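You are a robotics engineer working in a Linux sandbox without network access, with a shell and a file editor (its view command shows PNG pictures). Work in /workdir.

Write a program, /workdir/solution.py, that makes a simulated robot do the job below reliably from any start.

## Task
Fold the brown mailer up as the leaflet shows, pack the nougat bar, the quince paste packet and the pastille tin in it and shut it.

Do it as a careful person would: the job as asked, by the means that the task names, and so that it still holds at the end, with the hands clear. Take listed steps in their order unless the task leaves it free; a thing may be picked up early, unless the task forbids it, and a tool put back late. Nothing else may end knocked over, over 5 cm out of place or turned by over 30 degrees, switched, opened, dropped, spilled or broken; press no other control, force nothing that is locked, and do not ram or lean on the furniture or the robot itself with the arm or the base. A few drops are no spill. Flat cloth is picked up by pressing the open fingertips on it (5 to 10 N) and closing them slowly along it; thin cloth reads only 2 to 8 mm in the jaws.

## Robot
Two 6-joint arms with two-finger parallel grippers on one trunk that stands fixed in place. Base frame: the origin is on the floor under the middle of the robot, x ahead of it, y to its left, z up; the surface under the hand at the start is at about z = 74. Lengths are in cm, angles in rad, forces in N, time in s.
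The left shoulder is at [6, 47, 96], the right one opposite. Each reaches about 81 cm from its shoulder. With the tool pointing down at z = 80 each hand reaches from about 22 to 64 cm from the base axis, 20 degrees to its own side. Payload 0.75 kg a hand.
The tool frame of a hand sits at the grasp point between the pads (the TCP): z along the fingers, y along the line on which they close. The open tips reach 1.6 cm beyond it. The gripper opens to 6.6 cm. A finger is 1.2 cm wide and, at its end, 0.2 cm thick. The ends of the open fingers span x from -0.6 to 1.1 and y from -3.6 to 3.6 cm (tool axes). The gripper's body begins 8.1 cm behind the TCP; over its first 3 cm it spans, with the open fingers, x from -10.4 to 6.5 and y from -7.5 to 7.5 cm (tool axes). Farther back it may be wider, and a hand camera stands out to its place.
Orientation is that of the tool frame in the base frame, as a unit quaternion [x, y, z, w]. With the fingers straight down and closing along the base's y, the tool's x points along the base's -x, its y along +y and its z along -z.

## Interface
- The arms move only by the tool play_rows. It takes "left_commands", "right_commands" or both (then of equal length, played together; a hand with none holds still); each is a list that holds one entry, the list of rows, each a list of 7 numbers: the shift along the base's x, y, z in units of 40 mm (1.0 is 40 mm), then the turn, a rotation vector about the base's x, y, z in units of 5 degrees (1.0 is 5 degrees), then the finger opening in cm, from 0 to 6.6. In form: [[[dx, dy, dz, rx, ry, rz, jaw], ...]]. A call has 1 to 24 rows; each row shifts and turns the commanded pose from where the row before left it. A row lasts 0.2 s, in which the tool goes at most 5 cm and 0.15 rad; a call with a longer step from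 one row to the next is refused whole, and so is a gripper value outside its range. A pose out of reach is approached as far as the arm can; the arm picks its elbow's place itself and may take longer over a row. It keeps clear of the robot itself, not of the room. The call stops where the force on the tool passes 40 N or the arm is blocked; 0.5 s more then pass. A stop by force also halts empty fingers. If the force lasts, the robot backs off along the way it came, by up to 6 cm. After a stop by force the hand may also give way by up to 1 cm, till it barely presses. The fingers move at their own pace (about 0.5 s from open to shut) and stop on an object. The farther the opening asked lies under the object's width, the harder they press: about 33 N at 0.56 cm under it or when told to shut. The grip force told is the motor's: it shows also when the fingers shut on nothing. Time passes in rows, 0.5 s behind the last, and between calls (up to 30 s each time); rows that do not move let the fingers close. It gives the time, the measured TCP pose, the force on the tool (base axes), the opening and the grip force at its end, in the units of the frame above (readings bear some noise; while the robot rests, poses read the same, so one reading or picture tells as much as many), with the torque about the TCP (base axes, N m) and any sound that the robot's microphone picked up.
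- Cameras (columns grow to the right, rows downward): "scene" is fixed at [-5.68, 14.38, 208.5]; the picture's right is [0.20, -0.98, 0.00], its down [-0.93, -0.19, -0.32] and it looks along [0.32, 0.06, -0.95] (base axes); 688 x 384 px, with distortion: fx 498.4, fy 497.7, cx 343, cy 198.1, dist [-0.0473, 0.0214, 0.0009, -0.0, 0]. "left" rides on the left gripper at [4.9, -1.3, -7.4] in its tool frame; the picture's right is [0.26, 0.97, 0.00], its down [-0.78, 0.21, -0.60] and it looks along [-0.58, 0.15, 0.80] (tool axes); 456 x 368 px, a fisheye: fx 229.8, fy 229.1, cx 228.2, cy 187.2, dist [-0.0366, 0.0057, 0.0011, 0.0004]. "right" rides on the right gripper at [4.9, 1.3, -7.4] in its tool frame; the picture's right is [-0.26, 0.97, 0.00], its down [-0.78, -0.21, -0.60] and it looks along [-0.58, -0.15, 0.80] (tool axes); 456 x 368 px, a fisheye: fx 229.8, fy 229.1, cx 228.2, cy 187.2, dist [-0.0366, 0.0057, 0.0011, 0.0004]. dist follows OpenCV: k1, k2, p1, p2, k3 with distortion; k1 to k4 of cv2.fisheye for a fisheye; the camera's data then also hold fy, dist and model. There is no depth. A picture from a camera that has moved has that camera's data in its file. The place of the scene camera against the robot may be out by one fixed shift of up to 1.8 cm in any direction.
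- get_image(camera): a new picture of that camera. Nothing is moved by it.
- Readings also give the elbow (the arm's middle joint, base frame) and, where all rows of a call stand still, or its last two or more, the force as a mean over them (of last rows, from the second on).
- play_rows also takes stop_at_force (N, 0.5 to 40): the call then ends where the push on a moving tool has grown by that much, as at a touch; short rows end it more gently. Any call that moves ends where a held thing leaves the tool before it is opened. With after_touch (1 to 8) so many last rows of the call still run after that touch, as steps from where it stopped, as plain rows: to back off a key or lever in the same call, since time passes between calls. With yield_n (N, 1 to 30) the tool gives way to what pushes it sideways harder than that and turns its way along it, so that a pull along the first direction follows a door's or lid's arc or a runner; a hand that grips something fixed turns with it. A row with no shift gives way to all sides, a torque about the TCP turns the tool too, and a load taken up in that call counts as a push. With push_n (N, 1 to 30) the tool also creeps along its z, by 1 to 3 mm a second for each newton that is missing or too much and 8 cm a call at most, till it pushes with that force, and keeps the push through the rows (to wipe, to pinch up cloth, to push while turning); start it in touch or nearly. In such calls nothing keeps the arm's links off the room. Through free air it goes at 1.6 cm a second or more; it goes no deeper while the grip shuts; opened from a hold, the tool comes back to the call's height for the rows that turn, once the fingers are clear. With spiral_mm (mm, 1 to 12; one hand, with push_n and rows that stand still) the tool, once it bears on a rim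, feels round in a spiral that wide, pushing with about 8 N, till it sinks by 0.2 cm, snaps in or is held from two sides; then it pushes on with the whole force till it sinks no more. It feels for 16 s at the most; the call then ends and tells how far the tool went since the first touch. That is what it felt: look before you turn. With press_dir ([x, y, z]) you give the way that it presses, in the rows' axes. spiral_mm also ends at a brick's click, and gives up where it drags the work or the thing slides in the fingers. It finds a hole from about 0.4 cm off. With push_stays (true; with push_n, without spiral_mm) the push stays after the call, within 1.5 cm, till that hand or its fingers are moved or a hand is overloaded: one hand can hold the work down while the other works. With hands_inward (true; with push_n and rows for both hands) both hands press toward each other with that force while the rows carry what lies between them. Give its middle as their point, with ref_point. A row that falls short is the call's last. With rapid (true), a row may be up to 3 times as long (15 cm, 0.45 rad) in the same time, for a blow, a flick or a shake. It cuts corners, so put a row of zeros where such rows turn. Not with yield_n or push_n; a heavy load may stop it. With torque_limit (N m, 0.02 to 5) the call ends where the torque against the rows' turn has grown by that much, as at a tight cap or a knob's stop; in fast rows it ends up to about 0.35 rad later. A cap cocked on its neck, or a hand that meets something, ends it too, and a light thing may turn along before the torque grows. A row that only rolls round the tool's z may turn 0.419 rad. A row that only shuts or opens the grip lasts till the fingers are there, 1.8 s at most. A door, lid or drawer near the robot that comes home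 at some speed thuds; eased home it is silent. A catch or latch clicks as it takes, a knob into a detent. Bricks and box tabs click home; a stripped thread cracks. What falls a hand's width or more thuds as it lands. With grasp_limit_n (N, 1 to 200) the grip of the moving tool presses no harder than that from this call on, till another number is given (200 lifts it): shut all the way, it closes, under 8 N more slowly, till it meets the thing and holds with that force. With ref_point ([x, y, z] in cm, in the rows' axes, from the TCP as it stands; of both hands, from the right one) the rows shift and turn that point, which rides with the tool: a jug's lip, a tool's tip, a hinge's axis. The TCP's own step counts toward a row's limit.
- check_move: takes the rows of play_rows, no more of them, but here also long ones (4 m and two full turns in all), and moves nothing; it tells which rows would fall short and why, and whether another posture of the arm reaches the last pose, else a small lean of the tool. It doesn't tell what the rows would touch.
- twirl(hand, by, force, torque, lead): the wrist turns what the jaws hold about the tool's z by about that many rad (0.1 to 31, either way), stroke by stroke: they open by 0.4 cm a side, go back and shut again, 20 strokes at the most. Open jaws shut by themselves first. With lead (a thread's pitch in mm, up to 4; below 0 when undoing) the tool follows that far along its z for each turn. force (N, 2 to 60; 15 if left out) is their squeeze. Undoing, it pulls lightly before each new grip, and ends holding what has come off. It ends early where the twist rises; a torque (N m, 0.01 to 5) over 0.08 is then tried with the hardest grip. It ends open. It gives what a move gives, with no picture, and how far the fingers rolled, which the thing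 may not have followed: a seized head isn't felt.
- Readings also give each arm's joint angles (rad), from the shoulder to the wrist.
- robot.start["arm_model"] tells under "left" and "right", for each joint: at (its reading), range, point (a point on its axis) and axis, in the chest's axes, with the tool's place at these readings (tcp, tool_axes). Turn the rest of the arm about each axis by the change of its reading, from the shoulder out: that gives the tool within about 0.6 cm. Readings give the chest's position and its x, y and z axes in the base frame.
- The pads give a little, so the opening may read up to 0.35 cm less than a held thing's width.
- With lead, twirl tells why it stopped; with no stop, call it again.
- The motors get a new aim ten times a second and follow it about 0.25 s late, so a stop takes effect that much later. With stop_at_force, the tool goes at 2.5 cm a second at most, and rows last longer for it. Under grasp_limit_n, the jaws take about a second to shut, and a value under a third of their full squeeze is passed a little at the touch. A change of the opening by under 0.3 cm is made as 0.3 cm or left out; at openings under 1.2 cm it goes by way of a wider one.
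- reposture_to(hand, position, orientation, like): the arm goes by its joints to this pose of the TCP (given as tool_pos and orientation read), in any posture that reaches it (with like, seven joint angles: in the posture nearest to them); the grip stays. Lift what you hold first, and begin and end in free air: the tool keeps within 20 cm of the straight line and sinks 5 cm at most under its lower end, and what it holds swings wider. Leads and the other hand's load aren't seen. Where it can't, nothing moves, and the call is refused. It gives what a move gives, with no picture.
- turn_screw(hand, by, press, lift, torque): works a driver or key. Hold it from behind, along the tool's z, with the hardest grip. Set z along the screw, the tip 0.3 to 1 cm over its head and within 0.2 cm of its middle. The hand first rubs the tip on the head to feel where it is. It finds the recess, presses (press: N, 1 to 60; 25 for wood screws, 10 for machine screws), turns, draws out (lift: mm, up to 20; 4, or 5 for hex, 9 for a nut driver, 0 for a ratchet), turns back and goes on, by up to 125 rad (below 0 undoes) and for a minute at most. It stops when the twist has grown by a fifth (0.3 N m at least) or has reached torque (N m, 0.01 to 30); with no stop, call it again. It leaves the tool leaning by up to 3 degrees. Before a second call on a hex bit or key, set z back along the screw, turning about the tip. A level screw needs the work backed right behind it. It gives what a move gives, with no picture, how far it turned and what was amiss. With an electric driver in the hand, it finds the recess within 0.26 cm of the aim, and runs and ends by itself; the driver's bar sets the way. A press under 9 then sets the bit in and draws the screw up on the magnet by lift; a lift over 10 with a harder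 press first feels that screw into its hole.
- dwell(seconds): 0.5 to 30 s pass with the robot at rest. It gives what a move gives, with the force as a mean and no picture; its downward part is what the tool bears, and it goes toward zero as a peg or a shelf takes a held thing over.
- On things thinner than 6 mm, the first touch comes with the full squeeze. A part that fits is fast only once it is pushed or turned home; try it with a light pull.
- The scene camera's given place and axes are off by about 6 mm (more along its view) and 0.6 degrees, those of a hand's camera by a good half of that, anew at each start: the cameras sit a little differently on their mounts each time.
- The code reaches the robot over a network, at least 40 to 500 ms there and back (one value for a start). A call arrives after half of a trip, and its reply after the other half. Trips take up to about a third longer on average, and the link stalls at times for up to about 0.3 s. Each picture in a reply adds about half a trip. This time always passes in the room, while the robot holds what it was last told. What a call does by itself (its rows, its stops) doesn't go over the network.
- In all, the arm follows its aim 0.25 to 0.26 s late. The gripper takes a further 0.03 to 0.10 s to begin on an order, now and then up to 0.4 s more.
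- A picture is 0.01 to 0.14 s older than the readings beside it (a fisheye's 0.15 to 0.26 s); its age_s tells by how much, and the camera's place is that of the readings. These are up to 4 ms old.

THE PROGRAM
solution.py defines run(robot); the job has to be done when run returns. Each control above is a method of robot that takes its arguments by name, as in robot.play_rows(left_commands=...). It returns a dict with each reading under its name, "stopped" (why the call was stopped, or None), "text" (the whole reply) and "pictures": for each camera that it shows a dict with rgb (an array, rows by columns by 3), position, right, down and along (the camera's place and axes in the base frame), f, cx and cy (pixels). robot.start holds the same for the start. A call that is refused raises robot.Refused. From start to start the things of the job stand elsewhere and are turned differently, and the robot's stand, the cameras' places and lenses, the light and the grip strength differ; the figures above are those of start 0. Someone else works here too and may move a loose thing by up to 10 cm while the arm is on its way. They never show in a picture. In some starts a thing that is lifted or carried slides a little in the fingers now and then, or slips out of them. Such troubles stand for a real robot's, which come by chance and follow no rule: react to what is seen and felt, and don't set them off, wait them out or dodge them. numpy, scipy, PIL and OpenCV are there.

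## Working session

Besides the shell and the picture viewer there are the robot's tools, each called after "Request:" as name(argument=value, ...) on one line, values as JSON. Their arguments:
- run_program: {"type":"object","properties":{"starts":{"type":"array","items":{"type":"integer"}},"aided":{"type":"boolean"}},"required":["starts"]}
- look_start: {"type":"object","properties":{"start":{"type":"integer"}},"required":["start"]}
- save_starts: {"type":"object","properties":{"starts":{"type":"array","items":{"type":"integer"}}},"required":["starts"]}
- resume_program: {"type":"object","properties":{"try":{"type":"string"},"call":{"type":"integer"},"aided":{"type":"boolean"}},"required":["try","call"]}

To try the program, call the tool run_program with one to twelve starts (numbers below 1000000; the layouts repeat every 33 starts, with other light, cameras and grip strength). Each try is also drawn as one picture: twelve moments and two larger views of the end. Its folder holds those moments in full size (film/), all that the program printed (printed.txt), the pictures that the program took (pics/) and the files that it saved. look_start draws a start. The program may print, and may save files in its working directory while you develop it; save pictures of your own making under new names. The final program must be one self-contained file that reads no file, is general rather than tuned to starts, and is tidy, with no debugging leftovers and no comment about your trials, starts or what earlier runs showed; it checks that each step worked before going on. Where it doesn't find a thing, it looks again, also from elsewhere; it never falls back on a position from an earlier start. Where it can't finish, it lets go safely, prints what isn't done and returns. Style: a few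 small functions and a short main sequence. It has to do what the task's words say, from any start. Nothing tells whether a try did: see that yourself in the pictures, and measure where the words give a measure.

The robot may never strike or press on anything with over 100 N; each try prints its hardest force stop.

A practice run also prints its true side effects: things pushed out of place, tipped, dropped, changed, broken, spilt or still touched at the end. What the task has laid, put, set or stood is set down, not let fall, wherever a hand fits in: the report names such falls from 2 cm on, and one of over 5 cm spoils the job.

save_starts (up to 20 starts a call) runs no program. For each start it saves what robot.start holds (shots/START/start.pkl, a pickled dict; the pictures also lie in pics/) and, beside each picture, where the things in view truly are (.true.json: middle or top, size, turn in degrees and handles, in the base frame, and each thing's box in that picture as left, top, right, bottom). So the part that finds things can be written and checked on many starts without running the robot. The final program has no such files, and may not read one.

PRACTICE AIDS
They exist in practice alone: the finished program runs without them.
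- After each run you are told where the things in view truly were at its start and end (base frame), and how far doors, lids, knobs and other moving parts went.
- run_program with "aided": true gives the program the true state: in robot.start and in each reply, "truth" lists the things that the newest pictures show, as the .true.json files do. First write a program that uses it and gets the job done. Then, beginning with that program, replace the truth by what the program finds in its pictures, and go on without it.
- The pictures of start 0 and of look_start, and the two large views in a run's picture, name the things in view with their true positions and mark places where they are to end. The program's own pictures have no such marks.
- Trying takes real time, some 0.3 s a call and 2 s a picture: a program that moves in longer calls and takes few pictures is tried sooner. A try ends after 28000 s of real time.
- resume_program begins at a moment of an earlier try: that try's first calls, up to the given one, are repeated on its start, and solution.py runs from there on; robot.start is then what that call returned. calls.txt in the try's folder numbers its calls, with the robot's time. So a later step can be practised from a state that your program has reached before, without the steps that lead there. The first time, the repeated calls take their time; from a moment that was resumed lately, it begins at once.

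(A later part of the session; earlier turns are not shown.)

```bash
cd /workdir && python3 - <<'E'
import json,pickle,numpy as np,collections
acc=collections.defaultdict(list)
for i in range(33):
    T={}
    for c in ['scene','left','right']:
        for t in json.load(open(f'shots/{i}/pics/000_{c}.true.json'))['things']: T[t['name']]=t
    m=T['brown mailer']; 
    c=np.array(m['centre'])
    # refine yaw from pivots
    if 'brown mailer right outer wall' in T and 'brown mailer left outer wall' in T:
        d=np.array(T['brown mailer right outer wall']['centre'])-T['brown mailer left outer wall']['centre']
        a=np.arctan2(d[1],d[0])
    else: a=np.radians(m['yaw'])
    R=np.array([[np.cos(a),-np.sin(a),0],[np.sin(a),np.cos(a),0],[0,0,1]])
    for n,t in T.items():
        if not n.startswith('brown'): continue
        for k in ['centre','pivot','top']:
            if k in t: acc[n,k].append(R.T@(np.array(t[k])-c))
        if 'handles' in t: acc[n,'handle'].append(R.T@(np.array(t['handles'][0])-c))
        if 'axis' in t: acc[n,'axis'].append(R.T@np.array(t['axis'])); acc[n,'so'].append(t['shut_open'])
for k in sorted(acc): print(k,len(acc[k]),np.round(np.mean(acc[k],0),2))
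names=set()
for i in range(33):
    for c in ['scene','left','right']:
        for t in json.load(open(f'shots/{i}/pics/000_{c}.true.json'))['things']: names.add(t['name'])
print(names)
for i in range(33):
    s=pickle.load(open(f'shots/{i}/start.pkl','rb'))
    p=s['pictures']
    print(i,s['left_tool_pos'],s['right_tool_pos'],np.round(p['scene']['position']),p['scene']['f'],p['scene']['rgb'].shape[:2],p['left']['f'],p['left']['rgb'].shape[:2],p['left']['model'])
E
```

```text
('brown mailer', 'centre') 33 [0. 0. 0.]
('brown mailer back wall', 'axis') 31 [ 1. -0.  0.]
('brown mailer back wall', 'centre') 31 [0.01 8.92 0.  ]
('brown mailer back wall', 'pivot') 31 [0.01 5.64 0.  ]
('brown mailer back wall', 'so') 31 [90.  0.]
('brown mailer front wall', 'axis') 29 [-1.  0.  0.]
('brown mailer front wall', 'centre') 29 [ 0.   -8.87  0.  ]
('brown mailer front wall', 'pivot') 29 [ 0.   -5.65  0.  ]
('brown mailer front wall', 'so') 29 [90.  0.]
('brown mailer inside', 'top') 33 [0.01 0.4  0.2 ]
('brown mailer left back ear', 'axis') 18 [0. 1. 0.]
('brown mailer left back ear', 'centre') 18 [-11.5    8.76   0.  ]
('brown mailer left back ear', 'handle') 18 [-13.44   8.38   0.  ]
('brown mailer left back ear', 'pivot') 18 [-8.99  8.96  0.  ]
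('brown mailer left back ear', 'so') 18 [90.  0.]
('brown mailer left front ear', 'axis') 17 [-0.  1.  0.]
('brown mailer left front ear', 'centre') 17 [-11.5   -8.75   0.  ]
('brown mailer left front ear', 'handle') 17 [-13.42  -8.37   0.  ]
('brown mailer left front ear', 'pivot') 17 [-8.98 -8.97  0.  ]
('brown mailer left front ear', 'so') 17 [90.  0.]
('brown mailer left inner wall', 'axis') 21 [0. 1. 0.]
('brown mailer left inner wall', 'centre') 21 [-19.71   0.     0.  ]
('brown mailer left inner wall', 'handle') 21 [-22.13  -0.     0.  ]
('brown mailer left inner wall', 'pivot') 21 [-16.49  -0.     0.  ]
('brown mailer left inner wall', 'so') 21 [90.  0.]
('brown mailer left lid wing', 'axis') 5 [-0.  1.  0.]
('brown mailer left lid wing', 'centre') 5 [-10.65  17.62   0.  ]
('brown mailer left lid wing', 'handle') 5 [-13.03  18.75   0.  ]
('brown mailer left lid wing', 'pivot') 5 [-8.25 17.45  0.  ]
('brown mailer left lid wing', 'so') 5 [90.  0.]
('brown mailer left outer wall', 'axis') 21 [0. 1. 0.]
('brown mailer left outer wall', 'centre') 21 [-1.258e+01 -1.000e-02  0.000e+00]
('brown mailer left outer wall', 'pivot') 21 [-9.32 -0.    0.  ]
('brown mailer left outer wall', 'so') 21 [90.  0.]
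('brown mailer left wall top', 'axis') 18 [0. 1. 0.]
('brown mailer left wall top', 'centre') 18 [-1.617e+01 -1.000e-02  0.000e+00]
('brown mailer left wall top', 'pivot') 18 [-1.583e+01  1.000e-02  0.000e+00]
('brown mailer left wall top', 'so') 18 [90.  0.]
('brown mailer lid', 'axis') 21 [ 1. -0.  0.]
('brown mailer lid', 'centre') 21 [ 0.02 17.64  0.  ]
('brown mailer lid', 'pivot') 21 [1.000e-02 1.214e+01 0.000e+00]
('brown mailer lid', 'so') 21 [90.  0.]
('brown mailer right back ear', 'axis') 33 [-0. -1.  0.]
('brown mailer right back ear', 'centre') 33 [11.5   8.76  0.  ]
('brown mailer right back ear', 'handle') 33 [13.45  8.37  0.  ]
('brown mailer right back ear', 'pivot') 33 [8.99 8.97 0.  ]
('brown mailer right back ear', 'so') 33 [90.  0.]
('brown mailer right front ear', 'axis') 31 [-0. -1.  0.]
('brown mailer right front ear', 'centre') 31 [11.5  -8.77  0.  ]
('brown mailer right front ear', 'handle') 31 [13.44 -8.39  0.  ]
('brown mailer right front ear', 'pivot') 31 [ 8.99 -8.98  0.  ]
('brown mailer right front ear', 'so') 31 [90.  0.]
('brown mailer right inner wall', 'axis') 29 [-0. -1.  0.]
('brown mailer right inner wall', 'centre') 29 [ 1.971e+01 -1.000e-02  0.000e+00]
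('brown mailer right inner wall', 'handle') 29 [22.15 -0.    0.  ]
('brown mailer right inner wall', 'pivot') 29 [ 1.651e+01 -1.000e-02  0.000e+00]
('brown mailer right inner wall', 'so') 29 [90.  0.]
('brown mailer right lid wing', 'axis') 27 [-0. -1.  0.]
('brown mailer right lid wing', 'centre') 27 [10.61 17.66  0.  ]
('brown mailer right lid wing', 'handle') 27 [13.   18.78  0.  ]
('brown mailer right lid wing', 'pivot') 27 [ 8.21 17.47  0.  ]
('brown mailer right lid wing', 'so') 27 [90.  0.]
('brown mailer right outer wall', 'axis') 29 [-0. -1.  0.]
('brown mailer right outer wall', 'centre') 29 [12.6  0.   0. ]
('brown mailer right outer wall', 'pivot') 29 [9.34 0.   0.  ]
('brown mailer right outer wall', 'so') 29 [90.  0.]
('brown mailer right wall top', 'axis') 29 [-0. -1.  0.]
('brown mailer right wall top', 'centre') 29 [16.2 -0.   0. ]
('brown mailer right wall top', 'pivot') 29 [15.84 -0.    0.  ]
('brown mailer right wall top', 'so') 29 [90.  0.]
('brown mailer tuck flap', 'axis') 4 [ 1. -0.  0.]
('brown mailer tuck flap', 'centre') 4 [-0.06 25.98  0.  ]
('brown mailer tuck flap', 'handle') 4 [-0.07 28.12  0.  ]
('brown mailer tuck flap', 'pivot') 4 [-0.03 23.09  0.  ]
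('brown mailer tuck flap', 'so') 4 [90.  0.]
{'brown mailer', 'brown mailer lid', 'quince paste packet', 'brown mailer left outer wall', 'brown mailer right back ear', 'brown mailer right outer wall', 'brown mailer right inner wall', 'brown mailer left inner wall', 'brown mailer left lid wing', 'nougat bar', 'brown mailer right front ear', 'brown mailer tuck flap', 'brown mailer left back ear', 'brown mailer left wall top', 'brown mailer inside', 'brown mailer right wall top', 'brown mailer front wall', 'brown mailer right lid wing', 'brown mailer back wall', 'pastille tin', 'brown mailer left front ear'}
0 [34.78, 43.17, 105.74] [28.77, 2.89, 94.38] [ -6.  14. 208.] 498.4 (384, 688) 229.8 (368, 456) fisheye
1 [34.4, 8.29, 104.15] [35.23, -22.57, 102.82] [ 15. -11. 176.] 406.1 (384, 688) 229.8 (368, 456) fisheye
2 [32.77, 44.51, 102.41] [28.65, 3.82, 94.33] [  1.  28. 178.] 498.4 (384, 688) 229.8 (368, 456) fisheye
3 [35.12, 45.95, 97.36] [28.87, 1.52, 98.61] [ -5.  15. 179.] 498.4 (384, 688) 229.8 (368, 456) fisheye
4 [34.72, 6.68, 98.51] [35.54, -28.23, 107.54] [ 26.   8. 181.] 425.2 (384, 688) 229.8 (368, 456) fisheye
5 [27.75, 36.74, 105.3] [28.86, 1.47, 94.4] [-15.  24. 214.] 498.4 (384, 688) 229.8 (368, 456) fisheye
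6 [32.87, 47.43, 99.33] [28.89, 1.77, 94.42] [  9.   4. 180.] 325.4 (384, 688) 229.8 (368, 456) fisheye
7 [38.16, 46.16, 97.88] [28.56, 4.54, 94.35] [ 17.  90. 150.] 452.4 (384, 688) 229.8 (368, 456) fisheye
8 [32.47, 42.08, 105.77] [28.75, 3.62, 97.67] [ 11.  96. 141.] 481.1 (384, 688) 229.8 (368, 456) fisheye
9 [32.44, 47.43, 105.51] [28.67, 3.44, 94.37] [ 22. 110. 114.] 498.4 (384, 688) 229.8 (368, 456) fisheye
10 [35.27, 3.08, 99.79] [39.52, -34.33, 100.6] [ 71.  64. 192.] 498.4 (384, 688) 229.8 (368, 456) fisheye
11 [32.7, 43.23, 105.15] [28.9, -1.02, 97.13] [ 27.  98. 142.] 454.8 (384, 688) 229.8 (368, 456) fisheye
12 [29.46, 41.05, 106.67] [28.65, 3.86, 94.37] [ -9.  16. 213.] 498.4 (384, 688) 229.8 (368, 456) fisheye
13 [36.59, 47.31, 100.87] [28.9, 0.89, 94.49] [ 15.  16. 184.] 414.7 (384, 688) 229.8 (368, 456) fisheye
14 [42.85, 41.62, 105.99] [28.85, -1.72, 94.44] [ 23.  83. 156.] 493.6 (384, 688) 229.8 (368, 456) fisheye
15 [26.2, 38.83, 98.71] [28.68, 3.62, 98.0] [ -4.  15. 182.] 479.4 (384, 688) 229.8 (368, 456) fisheye
16 [37.3, 36.96, 98.25] [28.91, -0.83, 94.46] [ 12.  12. 182.] 381.6 (384, 688) 229.8 (368, 456) fisheye
17 [35.85, 48.23, 103.38] [28.9, 1.4, 98.18] [ 12.  34. 180.] 498.4 (384, 688) 229.8 (368, 456) fisheye
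18 [34.2, 42.09, 103.42] [28.65, 3.64, 94.4] [ -1.   2. 177.] 404.4 (384, 688) 229.8 (368, 456) fisheye
19 [34.44, 42.32, 105.81] [28.83, 2.16, 94.43] [  6.  94. 137.] 498.4 (384, 688) 229.8 (368, 456) fisheye
20 [31.98, 36.43, 104.57] [28.52, 4.88, 94.36] [ -2.  16. 181.] 472.9 (384, 688) 229.8 (368, 456) fisheye
21 [31.6, 31.6, 100.18] [28.99, -0.18, 104.56] [  5.  -4. 177.] 413.5 (384, 688) 229.8 (368, 456) fisheye
22 [38.62, 40.29, 99.16] [28.95, -0.84, 98.71] [-20. -43. 193.] 498.4 (384, 688) 229.8 (368, 456) fisheye
23 [34.08, 46.62, 100.17] [28.47, 5.26, 94.36] [  1.  -2. 180.] 426.4 (384, 688) 229.8 (368, 456) fisheye
24 [34.61, 46.28, 96.88] [28.93, -0.39, 97.76] [ -1.  -5. 213.] 498.4 (384, 688) 229.8 (368, 456) fisheye
25 [31.74, 36.27, 100.4] [28.57, 4.09, 94.37] [  7.  15. 184.] 473.1 (384, 688) 229.8 (368, 456) fisheye
26 [35.61, 35.18, 98.65] [35.19, -3.41, 97.22] [  9.  12. 181.] 451.8 (384, 688) 229.8 (368, 456) fisheye
27 [35.97, 41.95, 103.73] [28.96, -0.15, 100.49] [ 14.  19. 183.] 396.1 (384, 688) 229.8 (368, 456) fisheye
28 [30.76, 42.89, 104.98] [28.92, 1.16, 97.81] [ 25.  99. 136.] 498.4 (384, 688) 229.8 (368, 456) fisheye
29 [32.16, 44.55, 106.09] [28.74, 2.72, 94.39] [ 12. -11. 175.] 376.2 (384, 688) 229.8 (368, 456) fisheye
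30 [35.31, 2.81, 98.32] [32.86, -25.94, 105.87] [ 16.   0. 179.] 407.8 (384, 688) 229.8 (368, 456) fisheye
31 [37.79, 43.72, 97.68] [28.79, 2.79, 94.4] [ 11.  20. 180.] 407.7 (384, 688) 229.8 (368, 456) fisheye
32 [31.87, 48.17, 101.65] [28.97, 0.05, 105.91] [  4. 107. 181.] 498.4 (384, 688) 229.8 (368, 456) fisheye
```

```bash
cd /workdir && python3 -c "
import cv2, numpy as np
a=cv2.imread('shots/9/pics/000_scene.png')
b=cv2.imread('shots/19/pics/000_scene.png')
cv2.imwrite('tmp/a.png',np.hstack([cv2.resize(a[0:384,0:520],None,fx=2.5,fy=2.5,interpolation=cv2.INTER_CUBIC),cv2.resize(b[0:384,160:450],None,fx=2.5,fy=2.5,interpolation=cv2.INTER_CUBIC)]))
"
```

```text
(no output)
```

View /workdir/tmp/a.png

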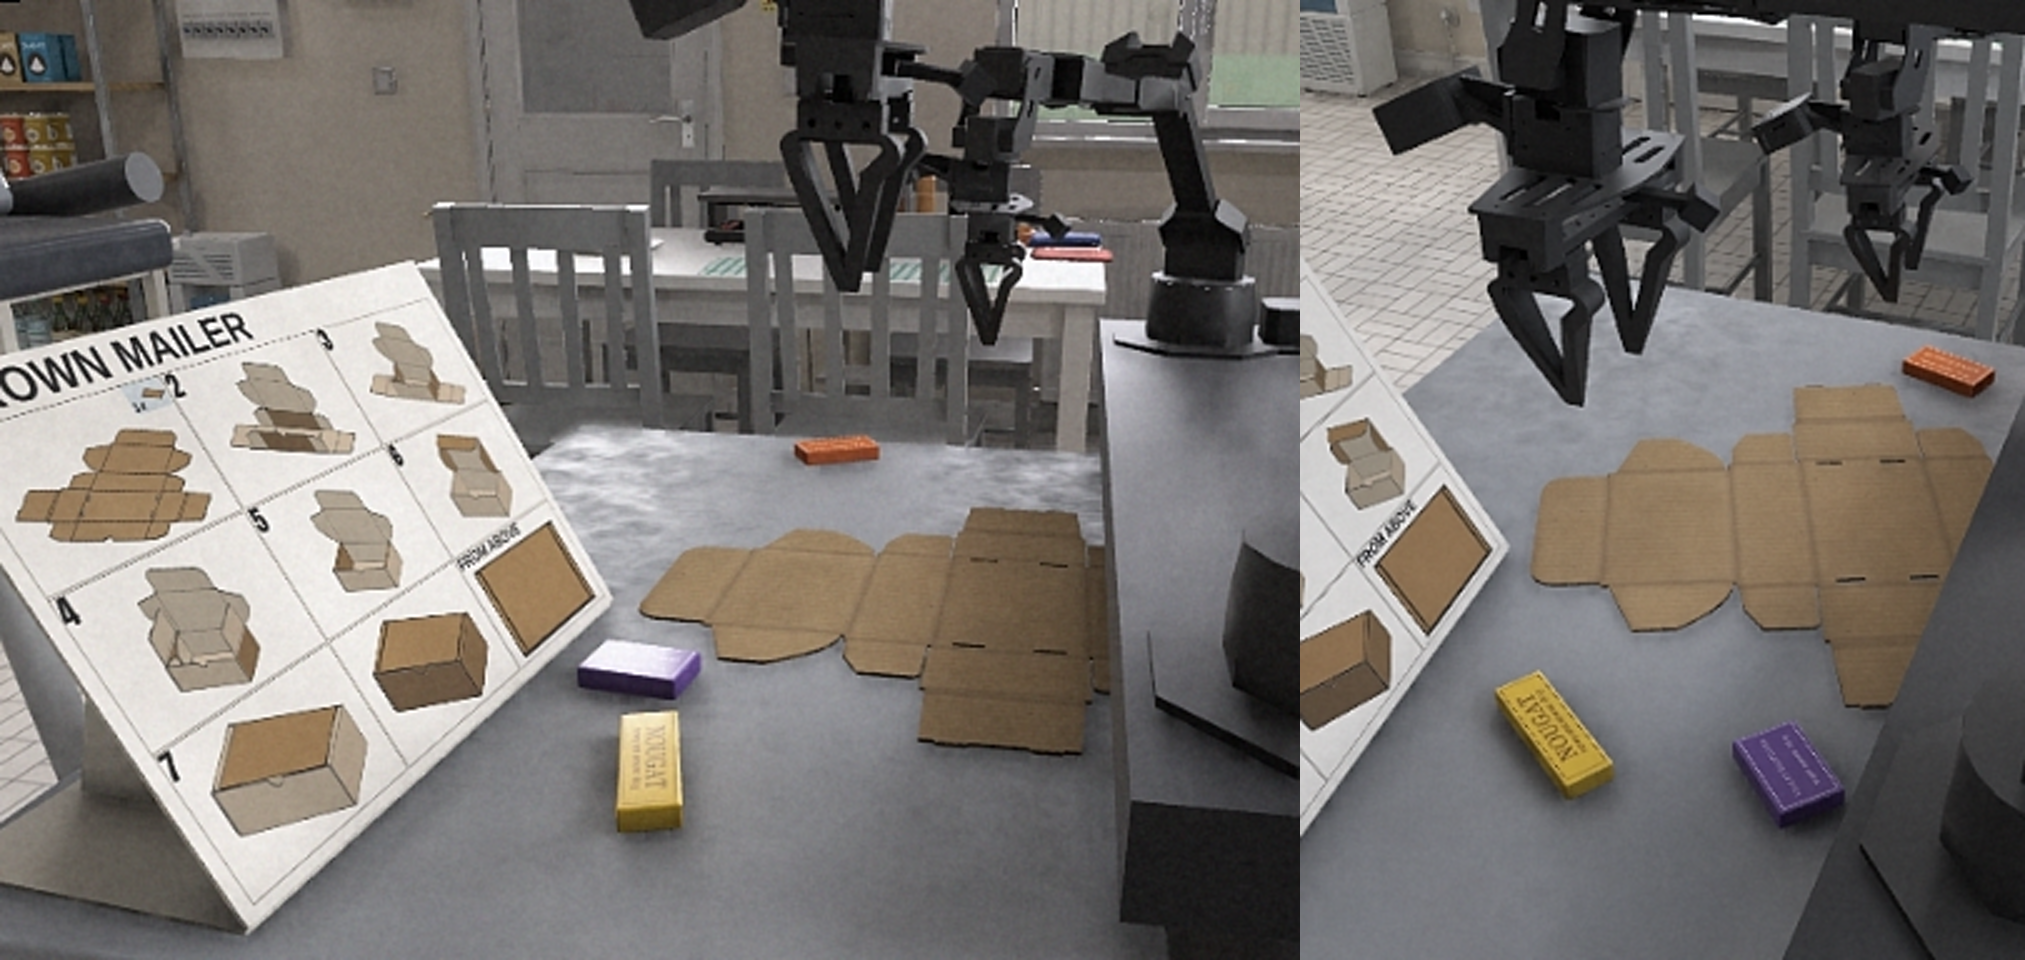

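```bash
cd /workdir && cat > lib0.py <<'E'
import time, pickle
import numpy as np, cv2
from scipy.spatial.transform import Rotation as Rot

def unit(v):
    v=np.asarray(v,float); return v/np.linalg.norm(v)
def frame(z,y):
    z=unit(z); y=np.asarray(y,float); y=unit(y-z*(y@z)); return np.column_stack([np.cross(y,z),y,z])
DOWN=frame([0,0,-1],[0,1,0])
class Bot:
    def __init__(s,robot):
        s.r=robot; s.last=dict(robot.start); s.cmd={}; s.jaw={}; s.log=[]; s.truth={}
        s.take(robot.start)
        for h in ('left','right'):
            s.cmd[h]=s.pose(h); s.jaw[h]=min(6.6,s.last[h+'_opening'])
    def take(s,rep):
        s.last.update(rep)
        for t in rep.get('truth',[]) or []: s.truth[t['name']]=t
        return rep
    def pose(s,h):
        return np.array(s.last[h+'_tool_pos'],float),Rot.from_quat(s.last[h+'_orientation']).as_matrix()
    def rows(s,h,p,R,jaw,n):
        p0,R0=s.cmd[h]
        d=(np.asarray(p)-p0)/n/4; w=np.degrees(Rot.from_matrix(R@R0.T).as_rotvec())/n/5
        return [[*map(float,d),*map(float,w),float(jaw)]]*n
    def go(s,step=3.0,turn=0.12,hold=0,left=None,right=None,**kw):
        T={}
        for h,t in (('left',left),('right',right)):
            if t is None: continue
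            t=list(t)+[None]*(3-len(t))
            T[h]=(s.cmd[h][0] if t[0] is None else np.array(t[0],float), s.cmd[h][1] if t[1] is None else t[1], s.jaw[h] if t[2] is None else t[2])
        n=1
        for h,(p,R,j) in T.items():
            n=max(n,int(np.ceil(np.linalg.norm(p-s.cmd[h][0])/step)),int(np.ceil(Rot.from_matrix(R@s.cmd[h][1].T).magnitude()/turn)))
        rows={h:s.rows(h,p,R,j,n)+[[0,0,0,0,0,0,float(j)]]*hold for h,(p,R,j) in T.items()}
        for i in range(0,n+hold,24):
            rep=s.take(s.r.play_rows(**{h+'_commands':[rows[h][i:i+24]] for h in T},**kw))
            if rep['stopped']: print('STOP',rep['stopped']); break
        for h,(p,R,j) in T.items():
            s.cmd[h]=s.pose(h) if rep['stopped'] else (p,R); s.jaw[h]=j
        return rep
    def img(s,c):
        rep=s.take(s.r.get_image(camera=c)); return rep['pictures'][c]
    def show(s,tag,hs=('left','right')):
        for h in hs:
            p,R=s.pose(h)
            print(tag,h,'t',s.last['time_s'],'p',p,'err',np.round(p-s.cmd[h][0],2),np.round(np.degrees(Rot.from_matrix(R@s.cmd[h][1].T).as_rotvec()),1),'F',s.last[h+'_force'],'o',s.last[h+'_opening'])
E
cat > exp.py <<'E'
def run(robot):
    b=Bot(robot)
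    t=time.time()
    rep=b.go(left=([42,42,100],frame([1,-0.1,-0.35],[0,1,0])),right=([30,-25,105],DOWN))
    print(rep['text']); print(rep.keys(), rep.get('pictures',{}).keys(), time.time()-t)
    b.show('a')
    rep=robot.get_image(camera='scene'); print(rep['text']); print(rep.keys()); print(rep.get('truth'))
    b.img('left')
    b.go(left=([52,42,95],frame([1,0,0.1],[0,1,0])))
    b.show('b')
    b.img('left')
    b.go(left=([35,42,100],DOWN))
    b.go(left=([35,12,100],frame([-0.5,-0.1,-1],[0,1,0])))
    b.show('c')
    b.img('left')
    b.go(left=([30,12,92],frame([-0.5,-0.1,-1],[0,1,0])))
    b.show('d')
    b.img('left')
    b.go(left=([42,14,92],frame([-0.5,-0.1,-1],[0,1,0]),0))
    b.show('e')
    b.img('left')
    b.go(right=([35,-15,88],frame([-0.3,1,-0.5],[1,0,0]),0))
    b.show('f')
    b.img('right')
    print(robot.check_move(left_commands=[[[0,-10,0,0,0,0,0]]]))
E
cat lib0.py exp.py > solution.py
```

```text
(no output)
```

Request:
run_program(starts=[0], aided=true)

```text
start 0: the program ran to its end; ended at 17 s after 15 calls; force stops 0; side effects: none; picture: runs/003_start0/film.png
truly, at the start (base frame, cm): brown mailer middle [30.6, 9.8, 74.1], turned -79.0 degrees; nougat bar middle [44.0, 35.9, 74.8], turned -155.0 degrees; brown mailer inside top [31.0, 9.8, 74.3], turned -79.0 degrees; quince paste packet middle [44.6, -9.4, 74.8], turned -15.0 degrees; pastille tin middle [41.0, 47.5, 74.8], turned -3.0 degrees; brown mailer right outer wall middle [33.0, -2.6, 74.1], turned to -0.0 degrees (shut 90.0, open 0.0); brown mailer right front ear middle [24.2, -3.2, 74.1], turned to -0.0 degrees (shut 90.0, open 0.0); brown mailer front wall middle [21.9, 8.1, 74.1], turned to 0.0 degrees (shut 90.0, open 0.0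); brown mailer right wall top middle [33.7, -6.1, 74.1], turned to 0.0 degrees (shut 90.0, open 0.0); brown mailer right back ear middle [41.4, 0.1, 74.1], turned to 0.0 degrees (shut 90.0, open 0.0); brown mailer right inner wall middle [34.3, -9.6, 74.1], turned to 0.0 degrees (shut 90.0, open 0.0); brown mailer back wall middle [39.4, 11.4, 74.1], turned to -0.0 degrees (shut 90.0, open 0.0); brown mailer left front ear middle [19.9, 19.4, 74.1], turned to -0.0 degrees (shut 90.0, open 0.0); brown mailer left outer wall middle [28.3, 22.1, 74.1], turned to -0.0 degrees (shut 90.0, open 0.0); brown mailer right lid wing middle [50.0, 2.7, 74.1], turned to 0.0 degrees (shut 90.0, open 0.0); brown mailer left back ear middle [37.1, 22.7, 74.1], turned to 0.0 degrees (shut 90.0, open 0.0)
truly, at the end (base frame, cm): brown mailer middle [30.6, 9.8, 74.1], turned -79.0 degrees; nougat bar middle [44.0, 35.9, 74.8], turned -155.0 degrees; brown mailer inside top [31.0, 9.8, 74.3], turned -79.0 degrees; quince paste packet middle [44.6, -9.4, 74.8], turned -15.0 degrees; pastille tin middle [41.0, 47.5, 74.8], turned -3.0 degrees; brown mailer right inner wall middle [34.3, -9.6, 74.1], turned to 0.0 degrees (shut 90.0, open 0.0); brown mailer right wall top middle [33.7, -6.1, 74.1], turned to 0.0 degrees (shut 90.0, open 0.0); brown mailer right outer wall middle [33.0, -2.6, 74.1], turned to -0.0 degrees (shut 90.0, open 0.0); brown mailer lid middle [48.0, 13.1, 74.1], turned to -0.0 degrees (shut 90.0, open 0.0); brown mailer right front ear middle [24.2, -3.2, 74.1], turned to -0.0 degrees (shut 90.0, open 0.0); brown mailer right back ear middle [41.4, 0.1, 74.1], turned to 0.0 degrees (shut 90.0, open 0.0); brown mailer tuck flap middle [56.2, 14.6, 74.1], turned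 to -0.0 degrees (shut 90.0, open 0.0); brown mailer left lid wing middle [46.0, 23.5, 74.1], turned to 0.0 degrees (shut 90.0, open 0.0); brown mailer back wall middle [39.4, 11.4, 74.1], turned to -0.0 degrees (shut 90.0, open 0.0); brown mailer right lid wing middle [50.0, 2.7, 74.1], turned to 0.0 degrees (shut 90.0, open 0.0); brown mailer left back ear middle [37.1, 22.7, 74.1], turned to 0.0 degrees (shut 90.0, open 0.0)
truly, parts that move: brown mailer right outer wall turns from 90 (shut) to 0 (open) degrees: -0 at the start, -0 to -0 on the way, -0 at the end; brown mailer right front ear turns from 90 (shut) to 0 (open) degrees: -0 at the start, -0 to -0 on the way, -0 at the end; brown mailer front wall turns from 90 (shut) to 0 (open) degrees: 0 at the start, 0 to 0 on the way, 0 at the end; brown mailer right wall top turns from 90 (shut) to 0 (open) degrees: 0 at the start, 0 to 0 on the way, 0 at the end; brown mailer right back ear turns from 90 (shut) to 0 (open) degrees: 0 at the start, 0 to 0 on the way, 0 at the end; brown mailer right inner wall turns from 90 (shut) to 0 (open) degrees: 0 at the start, 0 to 0 on the way, 0 at the end; brown mailer back wall turns from 90 (shut) to 0 (open) degrees: -0 at the start, -0 to -0 on the way, -0 at the end; brown mailer left front ear turns from 90 (shut) to 0 (open) degrees: -0 at the start, -0 to -0 on the way, -0 at the end
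'centre': [44.6, -9.4, 74.8], 'size': [8.5, 4.5, 1.6], 'yaw': -15.0, 'tilt': 0, 'foot_top_z': [74.0, 75.6]}, {'name': 'pastille tin', 'centre': [41.0, 47.5, 74.8], 'size': [7.2, 4.8, 1.6], 'yaw': -3.0, 'tilt': 0, 'foot_top_z': [74.0, 75.6]}, {'name': 'brown mailer right inner wall', 'centre': [34.3, -9.6, 74.1], 'handles': [[34.8, -12.0, 74.1]], 'moves': 'turns', 'axis': [-0.98, -0.19, 0.0], 'pivot': [33.7, -6.4, 74.1], 'now': 0.0, 'shut_open': [90.0, 0.0]}, {'name': 'brown mailer right wall top', 'centre': [33.7, -6.1, 74.1], 'moves': 'turns', 'axis': [-0.98, -0.19, 0.0], 'pivot': [33.6, -5.8, 74.1], 'now': 0.0, 'shut_open': [90.0, 0.0]}, {'name': 'brown mailer right outer wall', 'centre': [33.0, -2.6, 74.1], 'moves': 'turns', 'axis': [-0.98, -0.19, 0.0], 'pivot': [32.4, 0.6, 74.1], 'now': -0.0, 'shut_open': [90.0, 0.0]}, {'name': 'brown mailer lid', 'centre': [48.0, 13.1, 74.1], 'moves': 'turns', 'axis': [0.19, -0.98, 0.0], 'pivot': [42.6, 12.0, 74.1], 'now': -0.0, 'shut_open': [90.0, 0.0]}, {'name': 'brown mailer right front ear', 'centre': [24.2, -3.2, 74.1], 'handles': [[24.9, -5.0, 74.1]], 'moves': 'turns', 'axis': [-0.98, -0.19, 0.0], 'pivot': [23.5, -0.7, 74.1], 'now': -0.0, 'shut_open': [90.0, 0.0]}, {'name': 'brown mailer right back ear', 'centre': [41.4, 0.1, 74.1], 'handles': [[41.4, -1.9, 74.1]], 'moves': 'turns', 'axis': [-0.98, -0.19, 0.0], 'pivot': [41.1, 2.6, 74.1], 'now': 0.0, 'shut_open': [90.0, 0.0]}, {'name': 'brown mailer tuck flap', 'centre': [56.2, 14.6, 74.1], 'handles': [[58.3, 15.0, 74.1]], 'moves': 'turns', 'axis': [0.19, -0.98, 0.0], 'pivot': [53.4, 14.1, 74.1], 'now': -0.0, 'shut_open': [90.0, 0.0]}, {'name': 'brown mailer left lid wing', 'centre': [46.0, 23.5, 74.1], 'handles': [[46.7, 26.1, 74.1]], 'moves': 'turns', 'axis': [0.98, 0.19, 0.0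], 'pivot': [46.3, 21.1, 74.1], 'now': 0.0, 'shut_open': [90.0, 0.0]}, {'name': 'brown mailer back wall', 'centre': [39.4, 11.4, 74.1], 'moves': 'turns', 'axis': [0.19, -0.98, 0.0], 'pivot': [36.2, 10.8, 74.1], 'now': -0.0, 'shut_open': [90.0, 0.0]}, {'name': 'brown mailer right lid wing', 'centre': [50.0, 2.7, 74.1], 'handles': [[51.5, 0.5, 74.1]], 'moves': 'turns', 'axis': [-0.98, -0.19, 0.0], 'pivot': [49.4, 5.0, 74.1], 'now': 0.0, 'shut_open': [90.0, 0.0]}, {'name': 'brown mailer left back ear', 'centre': [37.1, 22.7, 74.1], 'handles': [[36.4, 24.5, 74.1]], 'moves': 'turns', 'axis': [0.98, 0.19, 0.0], 'pivot': [37.8, 20.3, 74.1], 'now': 0.0, 'shut_open': [90.0, 0.0]}], 'pictures': {}}
```

```bash
cd /workdir && ls runs/003_start0 runs/003_start0/* && cut -c1-400 runs/003_start0/printed.txt | head -70; cut -c1-200 runs/003_start0/calls.txt
```

```text
runs/003_start0/calls.txt
runs/003_start0/film.png
runs/003_start0/printed.txt
runs/003_start0/solution.py

runs/003_start0:
calls.txt
film
film.png
pics
printed.txt
solution.py

runs/003_start0/film:
00_0s.png
01_0s.png
02_3s.png
03_3s.png
04_3s.png
05_8s.png
06_8s.png
07_16s.png
08_16s.png
09_16s.png
10_17s.png
11_17s.png

runs/003_start0/pics:
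000_left.json
000_left.png
000_right.json
000_right.png
000_scene.json
000_scene.png
002_scene.json
002_scene.png
003_left.json
003_left.png
005_left.json
005_left.png
009_left.json
009_left.png
011_left.json
011_left.png
013_left.json
013_left.png
016_right.json
016_right.png
time_s: 2.7
left_tool_pos: [40.91, 42.31, 101.42]
left_orientation: [0.017, 0.87, -0.032, 0.491]
left_force: [1.0, -2.8, 3.9]
left_torque: [0.04, 0.22, 0.27]
left_opening: 6.61
left_grasp_force: 0.1
left_joint angles: [0.18, -0.48, 0.0, 2.522, -0.85, 0.11, 0.939]
left_elbow: [-2.39, 48.51, 125.41]
left hand out of reach, approached as far as the arm can: row 10 (row 10: the arm can't take that pose from this posture; short by 0.8 cm and 0.105 rad)
right_tool_pos: [30.21, -22.1, 104.4]
right_orientation: [0.002, 1.0, -0.001, -0.003]
right_force: [7.1, 7.9, 1.8]
right_torque: [0.12, -0.25, -0.04]
right_opening: 6.61
right_grasp_force: 0.1
right_joint angles: [0.798, -0.035, 0.0, 1.667, 0.003, 1.517, 0.799]
right_elbow: [9.41, -43.5, 126.19]
left joints allow a turn about the tool's z of: [4.189, -2.269]
right joints allow a turn about the tool's z of: [2.269, -3.84]
chest position: [-0.01, -0.0, 96.01]
chest axes: [[1.0, 0.0, 0.0], [0.0, 1.0, 0.0], [0.0, 0.0, 1.0]]
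dict_keys(['stopped', 'text', 'time_s', 'left_tool_pos', 'left_orientation', 'left_force', 'left_torque', 'left_opening', 'left_grasp_force', 'left_joint angles', 'left_elbow', 'left hand out of reach, approached as far as the arm can', 'right_tool_pos', 'right_orientation', 'right_force', 'right_torque', 'right_opening', 'right_grasp_force', 'right_joint angles', 'right_elbow', "left joints allow
a left t 2.7 p [ 40.91  42.31 101.42] err [-1.09  0.31  1.42] [ 0.4 11.8  1.2] F [1.0, -2.8, 3.9] o 6.61
a right t 2.7 p [ 30.21 -22.1  104.4 ] err [ 0.21  2.9  -0.6 ] [-0.1  0.3 -0.2] F [7.1, 7.9, 1.8] o 6.61
taken
dict_keys(['stopped', 'text', 'taken', 'truth', 'pictures'])
[{'name': 'brown mailer', 'centre': [30.6, 9.8, 74.1], 'size': [18.6, 11.3, 0.3], 'yaw': -79.0, 'tilt': 0, 'foot_top_z': [74.0, 74.3]}, {'name': 'nougat bar', 'centre': [44.0, 35.9, 74.8], 'size': [11.0, 3.6, 1.6], 'yaw': -155.0, 'tilt': 0, 'foot_top_z': [74.0, 75.6]}, {'name': 'brown mailer inside', 'top': [31.0, 9.8, 74.3], 'size': [14.2, 8.6], 'yaw': -79.0}, {'name': 'quince paste packet', 'cen
b left t 4.2 p [ 41.02  42.16 101.36] err [-10.98   0.16   6.36] [-1.1 36.4 -4.7] F [-0.5, -3.6, 3.0] o 6.61
b right t 4.2 p [ 30.21 -22.21 104.41] err [ 0.21  2.79 -0.59] [-0.1  0.5 -0.2] F [5.7, 6.8, 1.5] o 6.61
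c left t 8.2 p [ 40.94  12.4  100.62] err [5.94 0.4  0.62] [ -2.  -58.7   3.8] F [-4.7, 8.6, -3.3] o 6.61
c right t 8.2 p [ 30.15 -22.26 104.39] err [ 0.15  2.74 -0.61] [-0.2  0.5 -0.3] F [5.2, 6.4, 0.9] o 6.61
d left t 10.0 p [36.07 12.47 93.13] err [6.07 0.47 1.13] [ -2.  -58.7   4.2] F [1.5, -2.2, 4.2] o 6.61
d right t 10.0 p [ 30.13 -22.28 104.4 ] err [ 0.13  2.72 -0.6 ] [-0.2  0.5 -0.3] F [6.1, 6.0, 1.2] o 6.61
e left t 12.0 p [47.47 14.45 92.65] err [5.47 0.45 0.65] [ -1.7 -58.4   3.5] F [-7.3, 8.1, -0.3] o 0.0
e right t 12.0 p [ 30.12 -22.3  104.41] err [ 0.12  2.7  -0.59] [-0.2  0.5 -0.3] F [4.5, 4.8, 1.1] o 6.61
f left t 16.0 p [47.62 14.38 92.68] err [5.62 0.38 0.68] [ -1.7 -58.5   3.6] F [-6.9, 5.7, 0.5] o 0.0
f right t 16.0 p [ 34.76 -12.4   88.18] err [-0.24  2.6   0.18] [-0.9 -0.8 -0.3] F [2.6, 0.9, 3.6] o 0.0
{'stopped': None, 'text': 'left hand would fall short: row 1 (row 1: the arm is stretched; short by 20.3 cm and 0.0 rad; no clear posture reaches the last pose from here)', 'left hand would fall short': 'row 1 (row 1: the arm is stretched; short by 20.3 cm and 0.0 rad; no clear posture reaches the last pose from here)', 'truth': [{'name': 'brown mailer', 'centre': [30.6, 9.8, 74.1], 'size': [18.6,
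1 2.7 s play_rows
2 2.9 s get_image
3 3.2 s get_image
4 4.2 s play_rows
5 4.4 s get_image
6 5.4 s play_rows
7 8.2 s play_rows
8 8.4 s get_image
9 10.0 s play_rows
10 10.2 s get_image
11 12.0 s play_rows
12 12.2 s get_image
13 16.0 s play_rows
14 16.2 s get_image
15 16.6 s check_move
```

View /workdir/runs/003_start0/film.png

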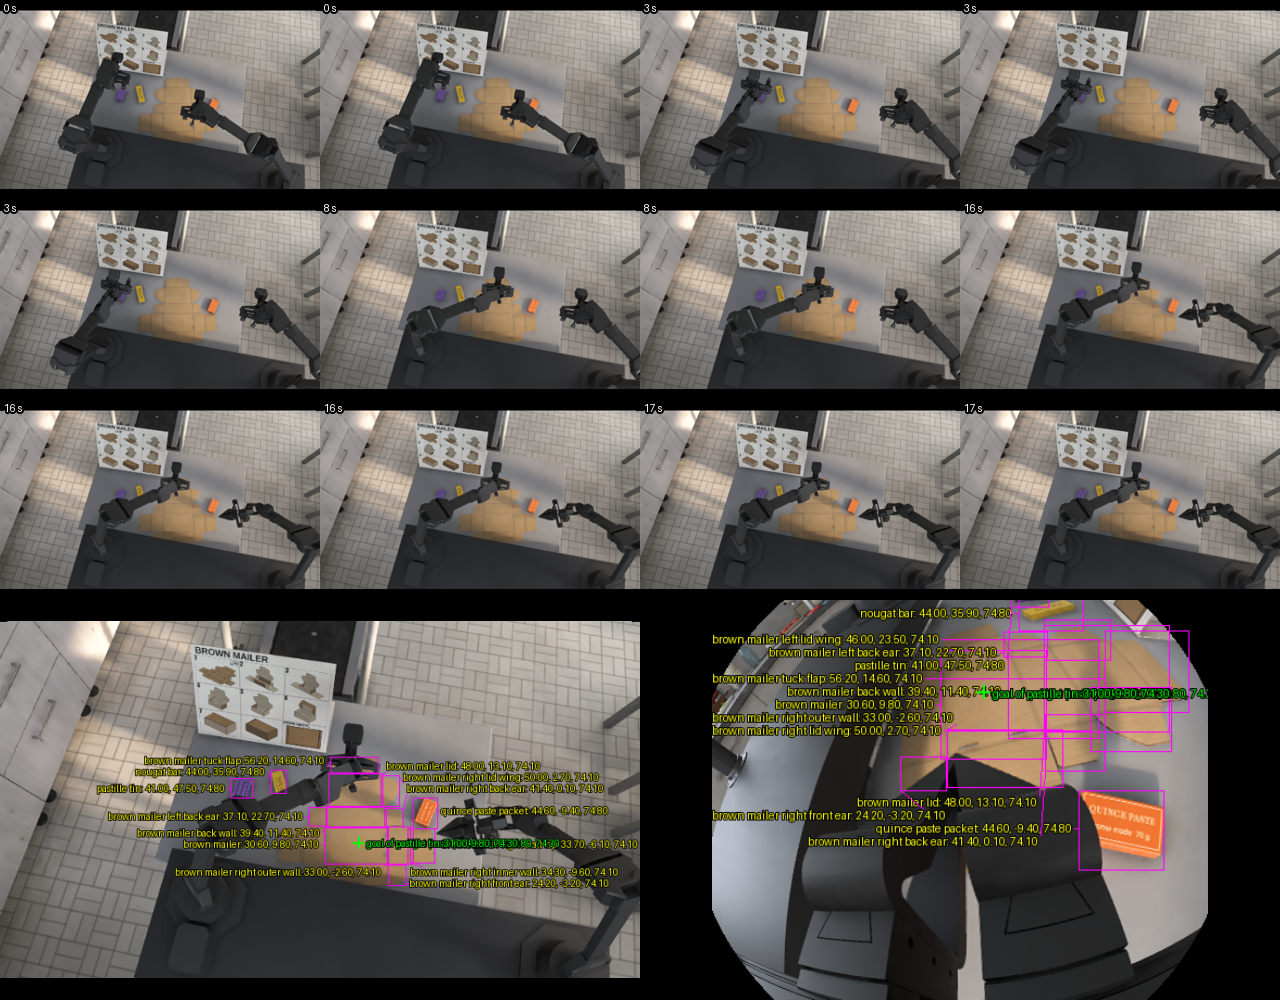

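```bash
cd /workdir && cat > mont.py <<'E'
import sys,cv2,numpy as np,glob
# usage: mont.py out cols scale files...
out,cols,sc=sys.argv[1],int(sys.argv[2]),float(sys.argv[3])
ims=[]
for f in sys.argv[4:]:
    im=cv2.imread(f)
    if ('left' in f.split('/')[-1] or 'right' in f.split('/')[-1]) : im=np.ascontiguousarray(im[::-1,::-1])
    im=cv2.resize(im,None,fx=sc,fy=sc,interpolation=cv2.INTER_CUBIC if sc>1 else cv2.INTER_AREA)
    cv2.putText(im,f.split('/')[-1][:-4],(4,14),0,0.5,(0,255,0),1); ims.append(im)
H=max(i.shape[0] for i in ims)
rows=[]
for r in range(0,len(ims),cols):
    rows.append(np.hstack([cv2.copyMakeBorder(i,0,H-i.shape[0],0,0,0) for i in ims[r:r+cols]]))
W=max(r.shape[1] for r in rows)
cv2.imwrite(out,np.vstack([cv2.copyMakeBorder(r,0,0,0,W-r.shape[1],0) for r in rows]))
E
R=runs/003_start0/pics; python3 mont.py tmp/a.png 2 1.8 $R/003_left.png $R/009_left.png $R/013_left.png $R/016_right.png
```

```text
(no output)
```

View /workdir/tmp/a.png

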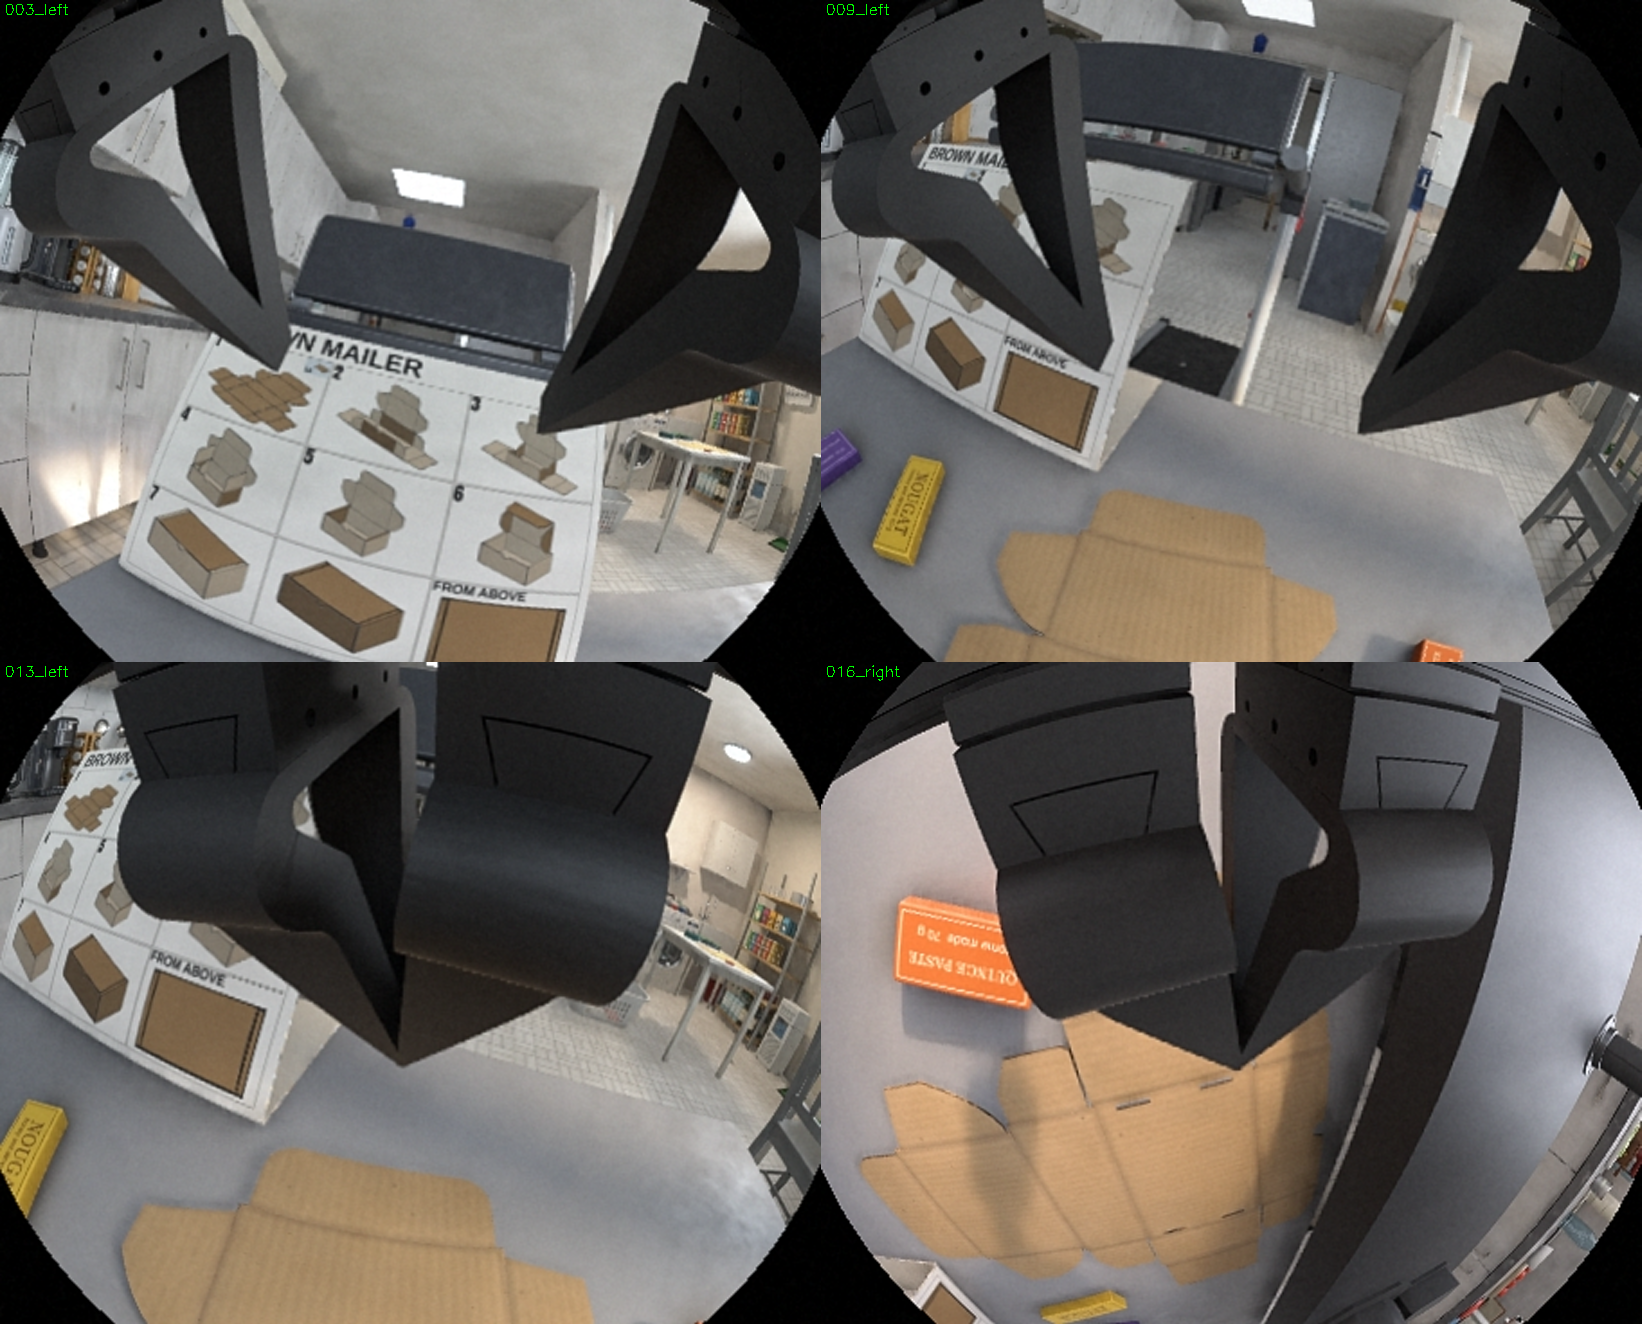

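```bash
cd /workdir && cat > cam.py <<'E'
import numpy as np, cv2, json, pickle
def project(c,P):
    d=np.asarray(P,float)-np.asarray(c['position'])
    x,y,z=d@np.asarray(c['right']),d@np.asarray(c['down']),d@np.asarray(c['along'])
    k=c['dist']
    if c['model']=='fisheye':
        r=np.hypot(x,y)+1e-9; t=np.arctan2(r,z); s=t*(1+k[0]*t**2+k[1]*t**4+k[2]*t**6+k[3]*t**8)/r
        a,b=x*s,y*s
    else:
        z=np.maximum(z,1e-3); x,y=x/z,y/z; r2=x*x+y*y; s=1+k[0]*r2+k[1]*r2**2+k[4]*r2**3
        a=x*s+2*k[2]*x*y+k[3]*(r2+2*x*x); b=y*s+k[2]*(r2+2*y*y)+2*k[3]*x*y
    return np.stack([a*c['f']+c['cx'],b*c['fy']+c['cy']],-1)
def load(f):
    c=json.load(open(f[:-4]+'.json')); c['rgb']=cv2.imread(f)[:,:,::-1]; return c
def truth(i):
    T={}
    for c in ['scene','left','right']:
        for t in json.load(open(f'shots/{i}/pics/000_{c}.true.json'))['things']: T[t['name']]=t
    return T
def warp(c,P):
    uv=project(c,P).astype(np.float32)
    return cv2.remap(np.ascontiguousarray(c['rgb']),uv[...,0],uv[...,1],cv2.INTER_CUBIC)
E
python3 - <<'E'
from cam import *
ims=[]
for i in [0,1,4,10,30,7,15,26,28,22,23,6]:
    c=load(f'shots/{i}/pics/000_scene.png')
    Y,X=np.meshgrid(np.arange(80,-70,-1/3),np.arange(105,-5,-1/3))
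    im=warp(c,np.stack([X,Y,0*X+74],-1))[:,:,::-1].copy()
    for x in range(0,101,10):
        for y in range(-60,81,10): cv2.circle(im,((80-y)*3,(105-x)*3),2 if (x%50 or y) else 4,(0,0,255),-1)
    cv2.putText(im,str(i),(4,20),0,0.7,(0,255,0),2)
    ims.append(im)
cv2.imwrite('tmp/a.png',np.vstack([np.hstack(ims[r*4:r*4+4]) for r in range(3)]))
# blank outline, median over the starts
S=[]
U,V=np.meshgrid(np.arange(-26,26,.04),np.arange(31,-15,-.04))
ref=None
for i in [8,9,19,4,11,7,14,0,2,3,15,20,13,17,25,26,27,31,10]:
    T=truth(i); m=T['brown mailer']; a=np.radians(m['yaw']); c=load(f'shots/{i}/pics/000_scene.png')
    P=np.stack([m['centre'][0]+U*np.cos(a)-V*np.sin(a),m['centre'][1]+U*np.sin(a)+V*np.cos(a),0*U+74.25],-1)
    im=warp(c,P).astype(np.float32)
    g=np.clip((im[...,0]-im[...,2])/(im.sum(-1)+20)*8,0,1.2)
    gs=cv2.resize(g,None,fx=.25,fy=.25,interpolation=cv2.INTER_AREA)
    S.append((im,gs))
ref=np.median([s[1] for s in S],0); ref=np.maximum(ref,ref[:,::-1]).astype(np.float32)
for it in range(2):
  out=[];gg=[]
  for im,gs in S:
    W=np.eye(2,3,dtype=np.float32)
    valid=(cv2.erode((cv2.resize(im.sum(-1),gs.shape[::-1])>200).astype(np.uint8),np.ones((7,7))))
    try: _,W=cv2.findTransformECC(ref,gs,W,cv2.MOTION_EUCLIDEAN,(3,50,1e-5),valid,5)
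    except Exception as e: continue
    W[:,2]*=4
    w=cv2.warpAffine(im,W,im.shape[1::-1],flags=cv2.WARP_INVERSE_MAP|1)
    w[w.sum(-1)<170]=np.nan
    out.append(w.astype(np.float16))
  med=np.stack([np.nanmean(np.array([o[...,k] for o in out],np.float32),0) for k in range(3)],-1)
  med=np.nan_to_num(med); g=np.clip((med[...,0]-med[...,2])/(med.sum(-1)+20)*8,0,1.2)
  ref=cv2.resize(g,None,fx=.25,fy=.25,interpolation=cv2.INTER_AREA); ref=((ref+ref[:,::-1])/2).astype(np.float32)
im=np.clip((med-60)*2,0,255).astype(np.uint8)[:,:,::-1].copy()
for u in range(-26,26,2):
    for v in range(-14,31,2): cv2.circle(im,((u+26)*25,(31-v)*25),1 if (u%10 or v%10) else 3,(0,0,255),-1)
cv2.imwrite('tmp/b.png',im)
E
```

```text
(no output)
```

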